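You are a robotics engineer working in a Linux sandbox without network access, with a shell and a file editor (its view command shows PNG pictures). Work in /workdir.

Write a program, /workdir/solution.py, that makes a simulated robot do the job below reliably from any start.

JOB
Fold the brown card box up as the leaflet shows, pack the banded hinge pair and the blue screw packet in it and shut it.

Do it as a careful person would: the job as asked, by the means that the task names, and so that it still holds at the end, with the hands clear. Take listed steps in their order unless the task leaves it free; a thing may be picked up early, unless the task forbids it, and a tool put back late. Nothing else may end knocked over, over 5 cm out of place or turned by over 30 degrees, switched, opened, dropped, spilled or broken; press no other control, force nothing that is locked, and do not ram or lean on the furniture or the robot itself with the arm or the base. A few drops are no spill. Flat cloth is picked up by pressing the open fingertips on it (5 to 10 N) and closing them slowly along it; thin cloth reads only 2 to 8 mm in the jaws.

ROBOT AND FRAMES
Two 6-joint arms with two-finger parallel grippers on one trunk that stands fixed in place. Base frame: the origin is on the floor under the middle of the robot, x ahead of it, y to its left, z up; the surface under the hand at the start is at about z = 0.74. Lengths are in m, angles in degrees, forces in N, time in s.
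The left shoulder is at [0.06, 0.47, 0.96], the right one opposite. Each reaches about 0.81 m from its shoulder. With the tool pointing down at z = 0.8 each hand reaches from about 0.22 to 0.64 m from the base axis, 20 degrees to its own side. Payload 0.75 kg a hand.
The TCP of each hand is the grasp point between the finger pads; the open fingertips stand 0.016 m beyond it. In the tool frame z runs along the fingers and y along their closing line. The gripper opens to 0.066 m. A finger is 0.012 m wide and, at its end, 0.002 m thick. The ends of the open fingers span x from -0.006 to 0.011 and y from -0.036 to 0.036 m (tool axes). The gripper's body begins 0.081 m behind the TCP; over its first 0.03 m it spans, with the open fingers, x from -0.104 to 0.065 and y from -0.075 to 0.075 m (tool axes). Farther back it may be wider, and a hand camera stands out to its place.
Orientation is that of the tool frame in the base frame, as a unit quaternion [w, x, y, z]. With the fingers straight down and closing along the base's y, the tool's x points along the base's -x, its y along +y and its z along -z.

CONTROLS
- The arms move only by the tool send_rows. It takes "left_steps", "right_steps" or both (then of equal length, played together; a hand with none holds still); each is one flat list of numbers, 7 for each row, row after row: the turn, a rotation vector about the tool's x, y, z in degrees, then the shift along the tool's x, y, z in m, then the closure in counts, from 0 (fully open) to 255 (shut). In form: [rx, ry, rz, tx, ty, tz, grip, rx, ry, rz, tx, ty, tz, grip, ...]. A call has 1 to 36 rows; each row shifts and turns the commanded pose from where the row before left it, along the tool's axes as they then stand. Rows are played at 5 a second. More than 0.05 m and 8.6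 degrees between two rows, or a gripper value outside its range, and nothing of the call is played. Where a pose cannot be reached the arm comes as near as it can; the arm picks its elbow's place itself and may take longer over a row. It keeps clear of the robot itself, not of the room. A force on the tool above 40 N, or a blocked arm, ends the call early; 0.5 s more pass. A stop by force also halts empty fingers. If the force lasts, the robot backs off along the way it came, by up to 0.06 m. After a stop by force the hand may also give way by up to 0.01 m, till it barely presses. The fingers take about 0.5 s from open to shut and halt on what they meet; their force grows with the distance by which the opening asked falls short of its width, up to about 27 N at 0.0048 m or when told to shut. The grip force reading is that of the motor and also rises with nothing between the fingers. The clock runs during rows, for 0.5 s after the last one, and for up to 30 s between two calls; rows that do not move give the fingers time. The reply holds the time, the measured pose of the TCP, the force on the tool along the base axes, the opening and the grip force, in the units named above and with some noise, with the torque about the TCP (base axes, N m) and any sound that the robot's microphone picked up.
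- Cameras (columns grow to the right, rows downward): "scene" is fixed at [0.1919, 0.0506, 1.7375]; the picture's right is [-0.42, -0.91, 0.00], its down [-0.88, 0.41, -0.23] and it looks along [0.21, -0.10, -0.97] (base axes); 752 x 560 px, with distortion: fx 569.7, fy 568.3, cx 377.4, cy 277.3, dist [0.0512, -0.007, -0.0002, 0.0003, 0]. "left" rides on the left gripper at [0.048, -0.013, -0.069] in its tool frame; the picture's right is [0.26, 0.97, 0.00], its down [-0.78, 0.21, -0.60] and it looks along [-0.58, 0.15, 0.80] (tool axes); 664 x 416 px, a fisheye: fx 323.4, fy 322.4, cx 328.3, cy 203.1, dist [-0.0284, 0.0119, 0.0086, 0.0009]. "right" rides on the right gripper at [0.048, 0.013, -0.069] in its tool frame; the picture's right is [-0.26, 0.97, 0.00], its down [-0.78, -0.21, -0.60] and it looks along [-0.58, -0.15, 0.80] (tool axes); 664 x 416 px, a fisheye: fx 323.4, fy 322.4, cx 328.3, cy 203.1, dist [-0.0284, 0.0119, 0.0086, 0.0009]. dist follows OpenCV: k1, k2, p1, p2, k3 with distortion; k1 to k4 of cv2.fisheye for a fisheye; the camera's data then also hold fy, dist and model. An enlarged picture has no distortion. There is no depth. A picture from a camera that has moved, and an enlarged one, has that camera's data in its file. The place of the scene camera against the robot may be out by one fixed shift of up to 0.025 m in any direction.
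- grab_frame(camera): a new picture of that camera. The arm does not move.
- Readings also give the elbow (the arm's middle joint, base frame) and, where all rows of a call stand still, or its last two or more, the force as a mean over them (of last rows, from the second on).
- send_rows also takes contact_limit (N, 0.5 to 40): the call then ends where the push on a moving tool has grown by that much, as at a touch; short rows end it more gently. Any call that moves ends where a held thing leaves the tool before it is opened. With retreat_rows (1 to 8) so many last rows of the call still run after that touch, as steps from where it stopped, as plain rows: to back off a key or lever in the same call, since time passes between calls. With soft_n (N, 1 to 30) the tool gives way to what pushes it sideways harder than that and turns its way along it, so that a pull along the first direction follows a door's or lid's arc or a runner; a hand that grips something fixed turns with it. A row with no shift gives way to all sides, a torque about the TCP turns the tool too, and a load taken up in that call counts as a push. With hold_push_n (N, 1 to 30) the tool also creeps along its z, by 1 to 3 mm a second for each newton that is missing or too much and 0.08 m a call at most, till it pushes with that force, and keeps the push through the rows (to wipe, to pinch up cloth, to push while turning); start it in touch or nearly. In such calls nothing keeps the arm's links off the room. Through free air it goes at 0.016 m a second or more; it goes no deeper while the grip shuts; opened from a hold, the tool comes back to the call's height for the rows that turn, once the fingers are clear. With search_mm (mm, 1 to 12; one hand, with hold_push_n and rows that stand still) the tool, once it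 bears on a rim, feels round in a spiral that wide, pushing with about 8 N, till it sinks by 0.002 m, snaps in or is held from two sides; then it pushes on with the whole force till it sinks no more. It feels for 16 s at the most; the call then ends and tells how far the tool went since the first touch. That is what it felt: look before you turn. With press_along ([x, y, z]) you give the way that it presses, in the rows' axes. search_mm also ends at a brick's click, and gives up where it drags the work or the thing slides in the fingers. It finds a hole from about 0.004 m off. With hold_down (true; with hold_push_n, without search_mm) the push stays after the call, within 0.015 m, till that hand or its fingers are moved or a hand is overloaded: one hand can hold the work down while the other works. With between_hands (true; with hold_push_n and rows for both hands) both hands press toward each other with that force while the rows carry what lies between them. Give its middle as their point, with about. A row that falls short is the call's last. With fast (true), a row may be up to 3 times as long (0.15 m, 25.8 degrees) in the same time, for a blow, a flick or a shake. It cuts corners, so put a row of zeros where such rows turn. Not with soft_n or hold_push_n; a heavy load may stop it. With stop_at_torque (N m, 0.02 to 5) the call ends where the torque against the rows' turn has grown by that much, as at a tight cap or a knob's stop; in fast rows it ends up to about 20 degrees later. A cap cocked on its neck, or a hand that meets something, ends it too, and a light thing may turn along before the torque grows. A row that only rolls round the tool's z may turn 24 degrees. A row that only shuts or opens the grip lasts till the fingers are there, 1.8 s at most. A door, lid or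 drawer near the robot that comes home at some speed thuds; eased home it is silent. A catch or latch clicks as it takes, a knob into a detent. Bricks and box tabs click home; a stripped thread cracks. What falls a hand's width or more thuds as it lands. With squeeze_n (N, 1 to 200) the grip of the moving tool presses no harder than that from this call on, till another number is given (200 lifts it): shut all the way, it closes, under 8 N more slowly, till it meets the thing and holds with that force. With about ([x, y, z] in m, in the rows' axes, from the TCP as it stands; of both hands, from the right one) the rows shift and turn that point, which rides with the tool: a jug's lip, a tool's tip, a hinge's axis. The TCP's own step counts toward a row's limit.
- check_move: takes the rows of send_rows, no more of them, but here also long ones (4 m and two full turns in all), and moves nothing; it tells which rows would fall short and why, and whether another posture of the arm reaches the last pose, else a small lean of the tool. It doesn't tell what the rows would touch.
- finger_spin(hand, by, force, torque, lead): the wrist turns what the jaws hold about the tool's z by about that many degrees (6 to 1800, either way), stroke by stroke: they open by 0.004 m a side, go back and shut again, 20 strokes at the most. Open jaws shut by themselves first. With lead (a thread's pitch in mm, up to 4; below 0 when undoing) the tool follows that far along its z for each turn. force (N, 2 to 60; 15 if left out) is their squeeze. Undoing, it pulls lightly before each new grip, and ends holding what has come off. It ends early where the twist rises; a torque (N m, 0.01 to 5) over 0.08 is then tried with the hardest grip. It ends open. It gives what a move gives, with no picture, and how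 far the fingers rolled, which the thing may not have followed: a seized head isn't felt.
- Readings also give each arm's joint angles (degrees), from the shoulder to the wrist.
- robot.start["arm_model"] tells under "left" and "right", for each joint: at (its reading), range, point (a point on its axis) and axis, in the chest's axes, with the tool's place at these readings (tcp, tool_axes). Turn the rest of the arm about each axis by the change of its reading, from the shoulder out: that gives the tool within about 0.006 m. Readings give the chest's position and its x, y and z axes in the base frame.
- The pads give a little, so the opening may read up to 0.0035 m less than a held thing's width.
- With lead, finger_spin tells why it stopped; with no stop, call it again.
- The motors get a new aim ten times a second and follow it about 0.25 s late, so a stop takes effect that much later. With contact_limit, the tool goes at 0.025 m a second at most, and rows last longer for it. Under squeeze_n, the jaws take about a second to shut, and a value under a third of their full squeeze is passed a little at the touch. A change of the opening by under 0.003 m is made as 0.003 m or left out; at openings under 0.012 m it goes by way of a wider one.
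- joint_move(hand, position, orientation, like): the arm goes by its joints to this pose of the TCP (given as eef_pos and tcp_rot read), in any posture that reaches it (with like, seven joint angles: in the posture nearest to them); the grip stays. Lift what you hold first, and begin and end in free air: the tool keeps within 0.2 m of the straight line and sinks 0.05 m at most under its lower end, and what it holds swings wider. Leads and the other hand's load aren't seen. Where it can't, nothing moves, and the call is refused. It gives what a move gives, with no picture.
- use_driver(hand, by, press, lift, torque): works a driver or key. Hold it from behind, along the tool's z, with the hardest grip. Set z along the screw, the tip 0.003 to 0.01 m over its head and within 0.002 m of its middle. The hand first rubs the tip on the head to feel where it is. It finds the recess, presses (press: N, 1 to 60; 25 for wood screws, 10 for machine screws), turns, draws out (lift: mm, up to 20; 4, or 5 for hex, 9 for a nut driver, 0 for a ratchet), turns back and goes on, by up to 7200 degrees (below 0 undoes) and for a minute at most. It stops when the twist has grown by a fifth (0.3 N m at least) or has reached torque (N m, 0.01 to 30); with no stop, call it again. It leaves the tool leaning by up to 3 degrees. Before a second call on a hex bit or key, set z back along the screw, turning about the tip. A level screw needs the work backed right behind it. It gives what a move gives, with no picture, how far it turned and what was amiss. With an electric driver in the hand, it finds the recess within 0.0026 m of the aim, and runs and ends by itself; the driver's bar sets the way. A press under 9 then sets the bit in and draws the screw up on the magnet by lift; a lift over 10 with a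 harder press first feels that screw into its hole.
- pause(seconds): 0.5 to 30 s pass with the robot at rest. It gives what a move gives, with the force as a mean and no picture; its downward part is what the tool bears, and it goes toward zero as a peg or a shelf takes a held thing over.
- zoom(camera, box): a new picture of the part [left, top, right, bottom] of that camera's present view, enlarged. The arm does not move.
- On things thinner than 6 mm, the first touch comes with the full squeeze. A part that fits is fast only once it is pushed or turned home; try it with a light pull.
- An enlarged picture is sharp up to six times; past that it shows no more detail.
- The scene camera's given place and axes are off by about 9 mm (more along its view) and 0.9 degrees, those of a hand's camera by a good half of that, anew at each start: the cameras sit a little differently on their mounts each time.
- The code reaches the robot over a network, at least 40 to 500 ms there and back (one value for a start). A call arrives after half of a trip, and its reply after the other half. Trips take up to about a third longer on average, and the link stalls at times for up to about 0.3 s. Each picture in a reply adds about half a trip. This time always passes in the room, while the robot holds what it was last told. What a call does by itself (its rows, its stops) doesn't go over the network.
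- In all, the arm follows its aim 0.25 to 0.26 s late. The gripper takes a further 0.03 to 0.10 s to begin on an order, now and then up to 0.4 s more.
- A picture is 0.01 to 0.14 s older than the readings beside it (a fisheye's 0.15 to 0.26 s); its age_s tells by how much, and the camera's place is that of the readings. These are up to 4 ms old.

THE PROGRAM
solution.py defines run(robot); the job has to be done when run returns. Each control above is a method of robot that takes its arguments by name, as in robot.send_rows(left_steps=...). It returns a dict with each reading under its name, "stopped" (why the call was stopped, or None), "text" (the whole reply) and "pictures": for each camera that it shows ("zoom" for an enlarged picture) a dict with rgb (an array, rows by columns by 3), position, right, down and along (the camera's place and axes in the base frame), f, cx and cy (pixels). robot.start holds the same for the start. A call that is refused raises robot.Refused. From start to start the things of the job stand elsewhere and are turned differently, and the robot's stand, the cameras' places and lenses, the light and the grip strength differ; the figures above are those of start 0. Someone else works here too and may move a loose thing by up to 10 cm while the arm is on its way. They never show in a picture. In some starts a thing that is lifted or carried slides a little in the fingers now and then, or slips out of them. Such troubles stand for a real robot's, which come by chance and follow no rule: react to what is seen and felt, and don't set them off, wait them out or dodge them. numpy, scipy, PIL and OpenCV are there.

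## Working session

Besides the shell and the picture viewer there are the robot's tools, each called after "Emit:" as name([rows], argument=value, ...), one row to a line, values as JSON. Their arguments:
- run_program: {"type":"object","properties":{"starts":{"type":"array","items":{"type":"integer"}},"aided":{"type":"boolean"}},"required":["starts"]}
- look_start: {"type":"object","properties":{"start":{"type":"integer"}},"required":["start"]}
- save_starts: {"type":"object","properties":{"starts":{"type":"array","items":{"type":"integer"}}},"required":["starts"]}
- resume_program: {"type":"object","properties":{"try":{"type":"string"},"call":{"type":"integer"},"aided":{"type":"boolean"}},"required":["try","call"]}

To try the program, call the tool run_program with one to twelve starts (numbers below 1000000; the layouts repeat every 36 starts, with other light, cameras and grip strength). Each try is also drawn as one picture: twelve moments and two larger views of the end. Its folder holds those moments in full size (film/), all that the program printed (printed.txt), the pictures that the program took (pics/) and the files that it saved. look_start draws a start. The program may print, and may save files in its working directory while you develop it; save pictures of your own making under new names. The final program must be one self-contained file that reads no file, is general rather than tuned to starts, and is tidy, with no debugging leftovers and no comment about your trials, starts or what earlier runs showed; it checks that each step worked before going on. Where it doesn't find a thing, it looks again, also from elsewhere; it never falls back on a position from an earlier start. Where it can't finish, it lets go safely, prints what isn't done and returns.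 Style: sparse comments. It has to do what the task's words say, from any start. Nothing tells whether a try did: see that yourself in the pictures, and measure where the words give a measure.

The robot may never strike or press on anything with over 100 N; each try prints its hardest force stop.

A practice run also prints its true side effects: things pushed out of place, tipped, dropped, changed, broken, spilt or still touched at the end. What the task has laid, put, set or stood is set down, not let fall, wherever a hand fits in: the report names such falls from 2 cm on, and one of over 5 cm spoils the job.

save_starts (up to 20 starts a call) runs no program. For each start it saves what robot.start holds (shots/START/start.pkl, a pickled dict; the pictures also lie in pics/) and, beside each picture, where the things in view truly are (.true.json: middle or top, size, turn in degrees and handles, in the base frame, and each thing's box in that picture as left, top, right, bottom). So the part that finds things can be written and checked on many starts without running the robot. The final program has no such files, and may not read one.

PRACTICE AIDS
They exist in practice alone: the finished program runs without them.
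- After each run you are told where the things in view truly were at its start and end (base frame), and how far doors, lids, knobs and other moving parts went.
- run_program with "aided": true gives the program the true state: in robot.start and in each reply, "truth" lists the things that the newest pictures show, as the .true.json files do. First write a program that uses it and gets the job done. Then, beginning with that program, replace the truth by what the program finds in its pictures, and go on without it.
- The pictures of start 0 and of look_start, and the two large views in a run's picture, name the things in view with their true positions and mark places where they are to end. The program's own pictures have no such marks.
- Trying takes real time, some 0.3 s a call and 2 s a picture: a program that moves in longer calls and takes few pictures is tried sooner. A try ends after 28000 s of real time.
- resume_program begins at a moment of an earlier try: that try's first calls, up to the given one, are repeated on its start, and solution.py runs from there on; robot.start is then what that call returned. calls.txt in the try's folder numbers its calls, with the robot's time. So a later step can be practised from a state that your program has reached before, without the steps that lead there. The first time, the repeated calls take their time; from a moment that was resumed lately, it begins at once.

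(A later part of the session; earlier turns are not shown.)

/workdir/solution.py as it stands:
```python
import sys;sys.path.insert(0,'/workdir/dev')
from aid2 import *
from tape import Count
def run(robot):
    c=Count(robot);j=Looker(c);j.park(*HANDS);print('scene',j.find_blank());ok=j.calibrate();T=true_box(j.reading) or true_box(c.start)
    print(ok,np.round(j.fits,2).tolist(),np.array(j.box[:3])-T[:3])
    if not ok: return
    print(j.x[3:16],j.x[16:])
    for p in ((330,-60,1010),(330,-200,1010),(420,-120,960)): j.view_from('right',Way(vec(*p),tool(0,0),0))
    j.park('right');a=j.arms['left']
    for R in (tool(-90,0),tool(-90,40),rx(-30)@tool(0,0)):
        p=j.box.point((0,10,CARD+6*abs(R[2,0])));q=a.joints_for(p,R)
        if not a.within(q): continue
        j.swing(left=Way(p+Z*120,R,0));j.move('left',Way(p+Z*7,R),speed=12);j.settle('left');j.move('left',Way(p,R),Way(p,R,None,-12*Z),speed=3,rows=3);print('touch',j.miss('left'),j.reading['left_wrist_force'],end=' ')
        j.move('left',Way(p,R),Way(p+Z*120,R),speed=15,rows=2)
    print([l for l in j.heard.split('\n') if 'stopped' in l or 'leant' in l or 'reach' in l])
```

```bash
cd /workdir; grep -l "88, 14, 120" runs/*/printed.txt; for r in 030 031 032; do echo == $r; grep -E "roll|shut|rock|up \||scoop|under|open" runs/${r}_start25/printed.txt | cut -c1-150 | tail -22; done; cat runs/034_start25/solution.py | tail -14; cat dev/aid.py | tail -12
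```

```text
runs/029_start25/printed.txt
runs/030_start25/printed.txt
== 030
79 rolled |l e[1,2,-3] F[-8,2,17] w49/0  @404,176,2.7
85 rolled |l e[-3,1,0] F[-6,2,16] w52/4 ls64 @413,178,3.3
91 rolled |l e[0,2,-1] F[-2,0,16] w42/0 ls94 @423,179,4.0
97 rolled |l e[-3,1,1] F[-4,1,20] w24/0 ls118 @429,180,4.2
142 rolled |l e[-6,7,-3] F[0,-4,18] w48/0  @400,189,-0.4
## scoop 146
153 under |r e[1,-1,0] F[-3,-3,2] w66/0  @402,188,0.0
154 scoop |r e[0,0,1] F[0,0,-2] w66/0  @402,188,0.0
155 up |r e[0,-1,0] F[-4,-5,2] w66/0  @402,188,0.0
## roll 165
171 up |r e[0,2,2] F[0,-2,3] w30/0  @388,67,-0.6 row 5 (right hand): the force on the tool passed its limit at 40 N (the readings are from after the s
172 roll (88, 12, 55) |r e[-5,-3,-8] F[0,1,1] w39/0  @388,67,-0.6
173 roll (88, 12, 82) |r e[-6,-8,-14] F[1,2,1] w43/0  @388,67,-0.6
174 roll (88, 14, 120) |r e[-5,-6,-10] F[0,-1,2] w32/0  @388,67,-0.6
175 roll (89, 45, 115) |r e[-6,-3,-7] F[-1,-1,2] w32/0  @388,67,-0.6 right hand out of reach, approached as far as the arm can: row 1 (row 1: the arm 
176 roll (90, 90, 90) |r e[-2,-7,-7] F[-1,-2,0] w10/0  @388,67,-0.6
177 shut |r e[-4,-7,-10] F[-1,-2,1] w0/26  @388,67,-0.6
180 rock -6 |r e[-1,-7,-8] F[-3,-4,1] w0/26  @388,67,-0.6
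181 rock -12 |r e[-2,-5,-9] F[-2,-4,1] w0/26  @388,67,-0.6
182 rock -17 |r e[-2,-4,-10] F[-2,-4,1] w0/26  @388,67,-0.6
184 open |r e[-1,-16,0] F[2,3,-3] w36/0  @388,66,-0.4
== 031
140 rolled |l e[-4,6,-2] F[2,-6,18] w51/7 iw14 rfe90 wt26 @400,187,-0.6
== 032
141 rolled |l e[-4,7,-2] F[1,-7,15] w53/6 iw13 wt28 @399,189,-0.4
147 rolled |l e[-4,1,0] F[-2,1,18] w54/1 iw13 wt34 @401,204,-0.7
153 rolled |l e[-4,-1,0] F[2,-3,14] w53/0 wt14 @400,218,-1.3
159 rolled |l e[-5,0,-1] F[4,-7,13] w52/0 wt16 @401,233,-2.0
165 rolled |l e[-4,-1,0] F[1,-3,17] w53/4 iw12 wt49 @402,245,-2.0
## scoop 175
181 under |r e[0,-1,1] F[-2,-3,3] w66/0  @396,177,-2.5
182 scoop |r e[0,-3,-4] F[-1,-3,-3] w66/0 fw14 iw5 wt37 @396,177,-2.5
183 up |r e[2,-1,3] F[-4,-6,3] w66/0 fw79 @396,177,-2.5
## roll 193
199 up |r e[1,0,2] F[-1,-4,3] w30/0 fw81 iw3 wt31 @363,47,-5.2
200 roll (88, 58, 9) |r e[0,1,2] F[-1,-1,5] w43/2 fw91 iw8 lfe96 rfe95 wt46 @363,47,-5.2
201 roll (88, 84, 10) |r e[-1,-2,0] F[2,2,6] w51/2 fw88 iw10 ls88 rs88 wt82 @363,47,-5.2
202 roll (88, 93, 40) |r e[0,1,7] F[0,1,10] w39/4 iw20 lfe93 ls91 rs92 wt96 @363,47,-5.2
203 roll (89, 93, 68) |r e[3,2,6] F[1,1,4] w20/4 iw54 lfe90 rfe90 @363,47,-5.2
204 roll (90, 90, 90) |r e[3,5,7] F[2,2,4] w16/29 iw62 @363,47,-5.2
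205 shut |r e[3,5,7] F[3,5,6] w16/29  @362,47,-5.4
208 rock -6 |r e[1,5,8] F[0,-2,6] w17/31 iw64 @361,45,-5.8
209 rock -12 |r e[1,7,9] F[-2,-1,7] w18/33 iw68 ls90 wt92 @361,43,-6.2
210 rock -17 |r e[1,8,10] F[0,1,8] w19/33 fw90 iw71 wt89 @360,43,-6.2
212 open |r e[1,1,9] F[0,1,1] w36/0 fw86 iw76 @361,43,-6.2
from m2 import *
def run(robot):
    c=Count(robot);b=Job(c,OFF25);h='left';on=[c.stage is None]
    def go(n):
        on[0]|=n==c.stage
        if on[0]: print('##',n,c.n)
        return on[0]
    if go('flap'): b.park('left','right');b.place((400,60));b.raise_panel(h,'lid flap',(0,254.5),(0,1),tool(0,0),41.2,0,0,0);b.unhold(h);b.place((405,60))
    if go('wing1'): b.raise_panel(h,'left lid wing',(-82.3,202),(-1,0),tool(-90,0),42,46,165,15);b.place((385,60))
    if go('wing2'): b.raise_panel(h,'right lid wing',(82.3,202),(1,0),tool(-90,0),42,46,165,15);b.place((375,65))
    if go('lid'): b.park(h);b.hold('right',(0,-68.5),tool(90,40),0,12,z=53);b.look();b.lid_up();b.look()
    if go('over'): b.lid_over();b.look()
    if go('tuck'):
        b.unhold('right');b.look();b.tuck();b.wait(20);w=b.arms[h].way._replace(force=np.zeros(3));b.move(h,w._replace(tip=w.tip+vec(0,25,40)),speed=6);b.say('free');b.park('left','right');b.wait(10);b.say('end');b.snap(80)
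        if n in T: A.append(v);B.append(T[n]['pivot'][:2])
    A=np.array(A,float);B=np.array(B)*1000;a=A-A.mean(0);b=B-B.mean(0)
    yaw=atan((a[:,0]*b[:,1]-a[:,1]*b[:,0]).sum(),(a*b).sum()) if len(A)>2 else wrap(T['brown card box']['yaw'],180)
    return np.r_[B.mean(0)-rz(yaw)[:2,:2]@A.mean(0),TABLE],yaw
def true_angles(r): return {n:t['now'] for n,t in truth(r).items() if 'now' in t}
def short(n): return ''.join(x[0] for x in n.split()) if n!='lid' else 'lid'
def say(s,tag,*hs):
    r=s.reading;b=true_box(r)
    odd=[l.replace('the held thing left the tool; the commanded pose is now the measured one','SLIP').replace('stopped in row','row')[:110] for l in s.heard.split('\n') if not l.startswith(('left_','right_','chest','t:','truth','left joints','right joints','stops so')) and l.strip()];s.heard_all=getattr(s,'heard_all','')+s.heard;s.heard=''
    print(getattr(s.robot,'n',''),tag,*[f"|{h[0]} e{s.miss(h).round().astype(int).tolist()} F{np.round(r[h+'_wrist_force']).astype(int).tolist()} w{s.gap(h):.0f}/{r[h+'_gripper_force']:.0f}".replace(', ',',') for h in hs],
      ' '.join(f"{short(n)}{v:.0f}" for n,v in sorted(true_angles(r).items()) if abs(v)>2 and abs(v-getattr(s,'said',{}).get(n,0))>1.5),*([f"@{b[0][0]:.0f},{b[0][1]:.0f},{b[1]:.1f}"] if b else []),*odd)
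    s.said={**getattr(s,'said',{}),**{n:v for n,v in true_angles(r).items() if abs(v-getattr(s,'said',{}).get(n,0))>1.5}}
```

```bash
cd /workdir; for r in 027 028 029 033; do echo == $r; grep -E "roll \(|shut|rock|up \||scoop|under|open|click" runs/${r}_start25/printed.txt | cut -c1-170 | tail -22; done; cat runs/029_start25/solution.py | tail -8 | cut -c1-400;  cat runs/033_start25/solution.py | tail -8 | cut -c1-400
```

```text
== 027
== 028
151 under |r e[1,0,1] F[-3,-4,2] w66/0  @397,183,0.4
152 scoop |r e[1,-3,-4] F[0,-2,-4] w66/1 fw18 iw31 rfe93 wt7 @397,183,0.4
153 up |r e[3,-1,3] F[-4,-6,2] w66/0 fw85 iw29 @397,183,0.4
168 up |r e[0,0,1] F[-1,-4,2] w30/0 fw89 iw22 @387,76,-1.6
169 roll (86, 12, 82) |r e[1,4,11] F[-3,-3,8] w40/2 fw93 iw45 rfe114 wt14 @387,76,-1.6
171 roll (87, 16, 120) |r e[2,6,14] F[-1,2,13] w29/6 iw87 rfe110 wt11 @387,76,-1.6 row 7 (right hand): SLIP
172 roll (89, 55, 108) |r e[5,8,24] F[-5,-10,19] w22/15 iw98 rfe108 wt6 @388,77,-1.6
173 roll (90, 90, 90) |r e[5,8,29] F[-7,-11,23] w17/18 fw91 iw110 rfe104 rs88 wt3 @388,77,-1.4
174 shut |r e[7,5,29] F[-7,-11,26] w6/30 iw142 rfe90 rs90 wt6 @389,79,-0.9
175 open |r e[3,4,5] F[2,4,4] w37/1 wt9 @389,79,-0.9
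== 029
151 under |r e[0,0,-1] F[-2,-3,1] w66/0  @404,191,1.1
152 scoop |r e[1,-3,-6] F[0,-3,-3] w66/1 fw17 iw30 wt8 @404,191,1.1
153 up |r e[2,-2,0] F[-4,-8,2] w66/0 fw87 iw26 wt6 @404,192,1.1
168 up |r e[-2,1,0] F[-2,-4,1] w30/0 fw86 @389,78,-2.0
169 roll (88, 12, 55) |r e[-4,1,1] F[-2,-4,6] w40/2 fw92 iw40 rfe108 wt13 @389,78,-2.0
170 roll (88, 12, 82) |r e[-4,-1,-1] F[3,2,6] w44/2 fw88 iw80 rfe94 wt18 @389,78,-2.0
171 roll (88, 14, 120) |r e[-3,2,1] F[1,4,4] w33/3 iw119 rfe89 wt15 @389,78,-2.0
172 roll (89, 45, 115) |r e[-1,4,7] F[-2,-4,8] w21/6 fw90 iw126 rs86 wt21 @389,78,-2.0
173 roll (90, 90, 90) |r e[-1,4,9] F[-3,-4,9] w13/15 wt41 @389,78,-2.0
174 shut |r e[-1,2,7] F[0,0,8] w8/24 iw123 wt56 @389,78,-2.0
175 open |r e[-4,1,0] F[0,2,-2] w36/1 iw115 rs88 wt43 @389,78,-2.0
== 033
212 rock -3 |r e[0,1,0] F[-3,-4,9] w8/18 iw113 wt67 @361,45,-6.0
213 rock -6 |r e[0,1,0] F[-1,-4,8] w9/18 iw109 wt71 @361,45,-6.0
214 rock -9 |r e[0,2,0] F[-1,-3,7] w10/16 iw105 wt75 @361,45,-6.0
215 rock -12 |r e[0,3,0] F[-2,-2,10] w10/17 iw101 wt80 @361,45,-6.0 heard: click, click
216 rock -15 |r e[0,3,1] F[-3,-5,8] w11/17  @361,45,-6.0
217 open |r e[-3,-3,-11] F[-2,-3,2] w14/5  @360,41,-6.0
218 open |r e[-3,-3,-11] F[-1,-4,2] w14/5  @360,41,-6.0
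219 open |r e[-4,-4,-14] F[-1,-1,0] w17/0 iw99 @360,40,-6.0
220 open |r e[-4,-4,-14] F[0,-2,1] w25/0  @360,40,-6.0
221 open |r e[-4,-4,-14] F[-1,-2,1] w34/0  @360,40,-6.0
222 up |r e[-2,1,-4] F[0,0,-2] w34/0  @360,40,-6.0
225 up |r e[1,-1,-4] F[0,-1,-2] w0/18  @360,40,-6.0
        b.hold('right',(-sx*62,-110),tool(90,45),20);b.look()
        for ey in(-1,1): b.ear(sx,ey);b.look()
        b.unhold('right')
    b.park('right')
    b.raise_panel(h,'inner wall',(0,-128.3),(0,-1),tool(0,0),46.7,0,0,0)
    b.unhold(h);b.hold(h,(0,12),tool(-90,46),0);b.look();b.scoop(0);b.park('right');b.unhold(h)
    b.hold(h,(0,10),tool(-90,0),force=10);b.drag(h,(385,68),0);b.unhold(h);b.look()
    b.hold(h,(0,20),tool(-90,46),0);b.look();b.roll();b.park('right');b.unhold(h);b.park('left');b.snap();b.say('front')
        Q=turn(rz(s.yaw)@X*k);s.move(h,Way(top+Q@(w.tip-top),Q@w.R,0,-3*Z),spin=1.5,squeeze_n=16);s.say(f'rock {k}',h)
    w=a.way
    for g in(12,15,18,24,34): s.move(h,w._replace(gap=g),rows=3);s.say('open',h)
    s.move(h,Way(w.tip+Z*50,w.R,34,np.zeros(3)),speed=10);s.say('up',h);s.look()
    if s.angle['front wall']>80:
        s.move(h,s.at((-20,-68.3,62),tool(0,0),0),rows=4);s.move(h,s.at((-20,-68.3,54),tool(0,0),0),s.at((-20,-68.3,53),tool(0,0),0,-25*Z),rows=5);s.say('press',h)
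        s.move(h,s.at((-20,-68.3,90),tool(0,0),0),rows=5);s.say('up',h)
    s.park('right');s.snap();s.say('end')
```

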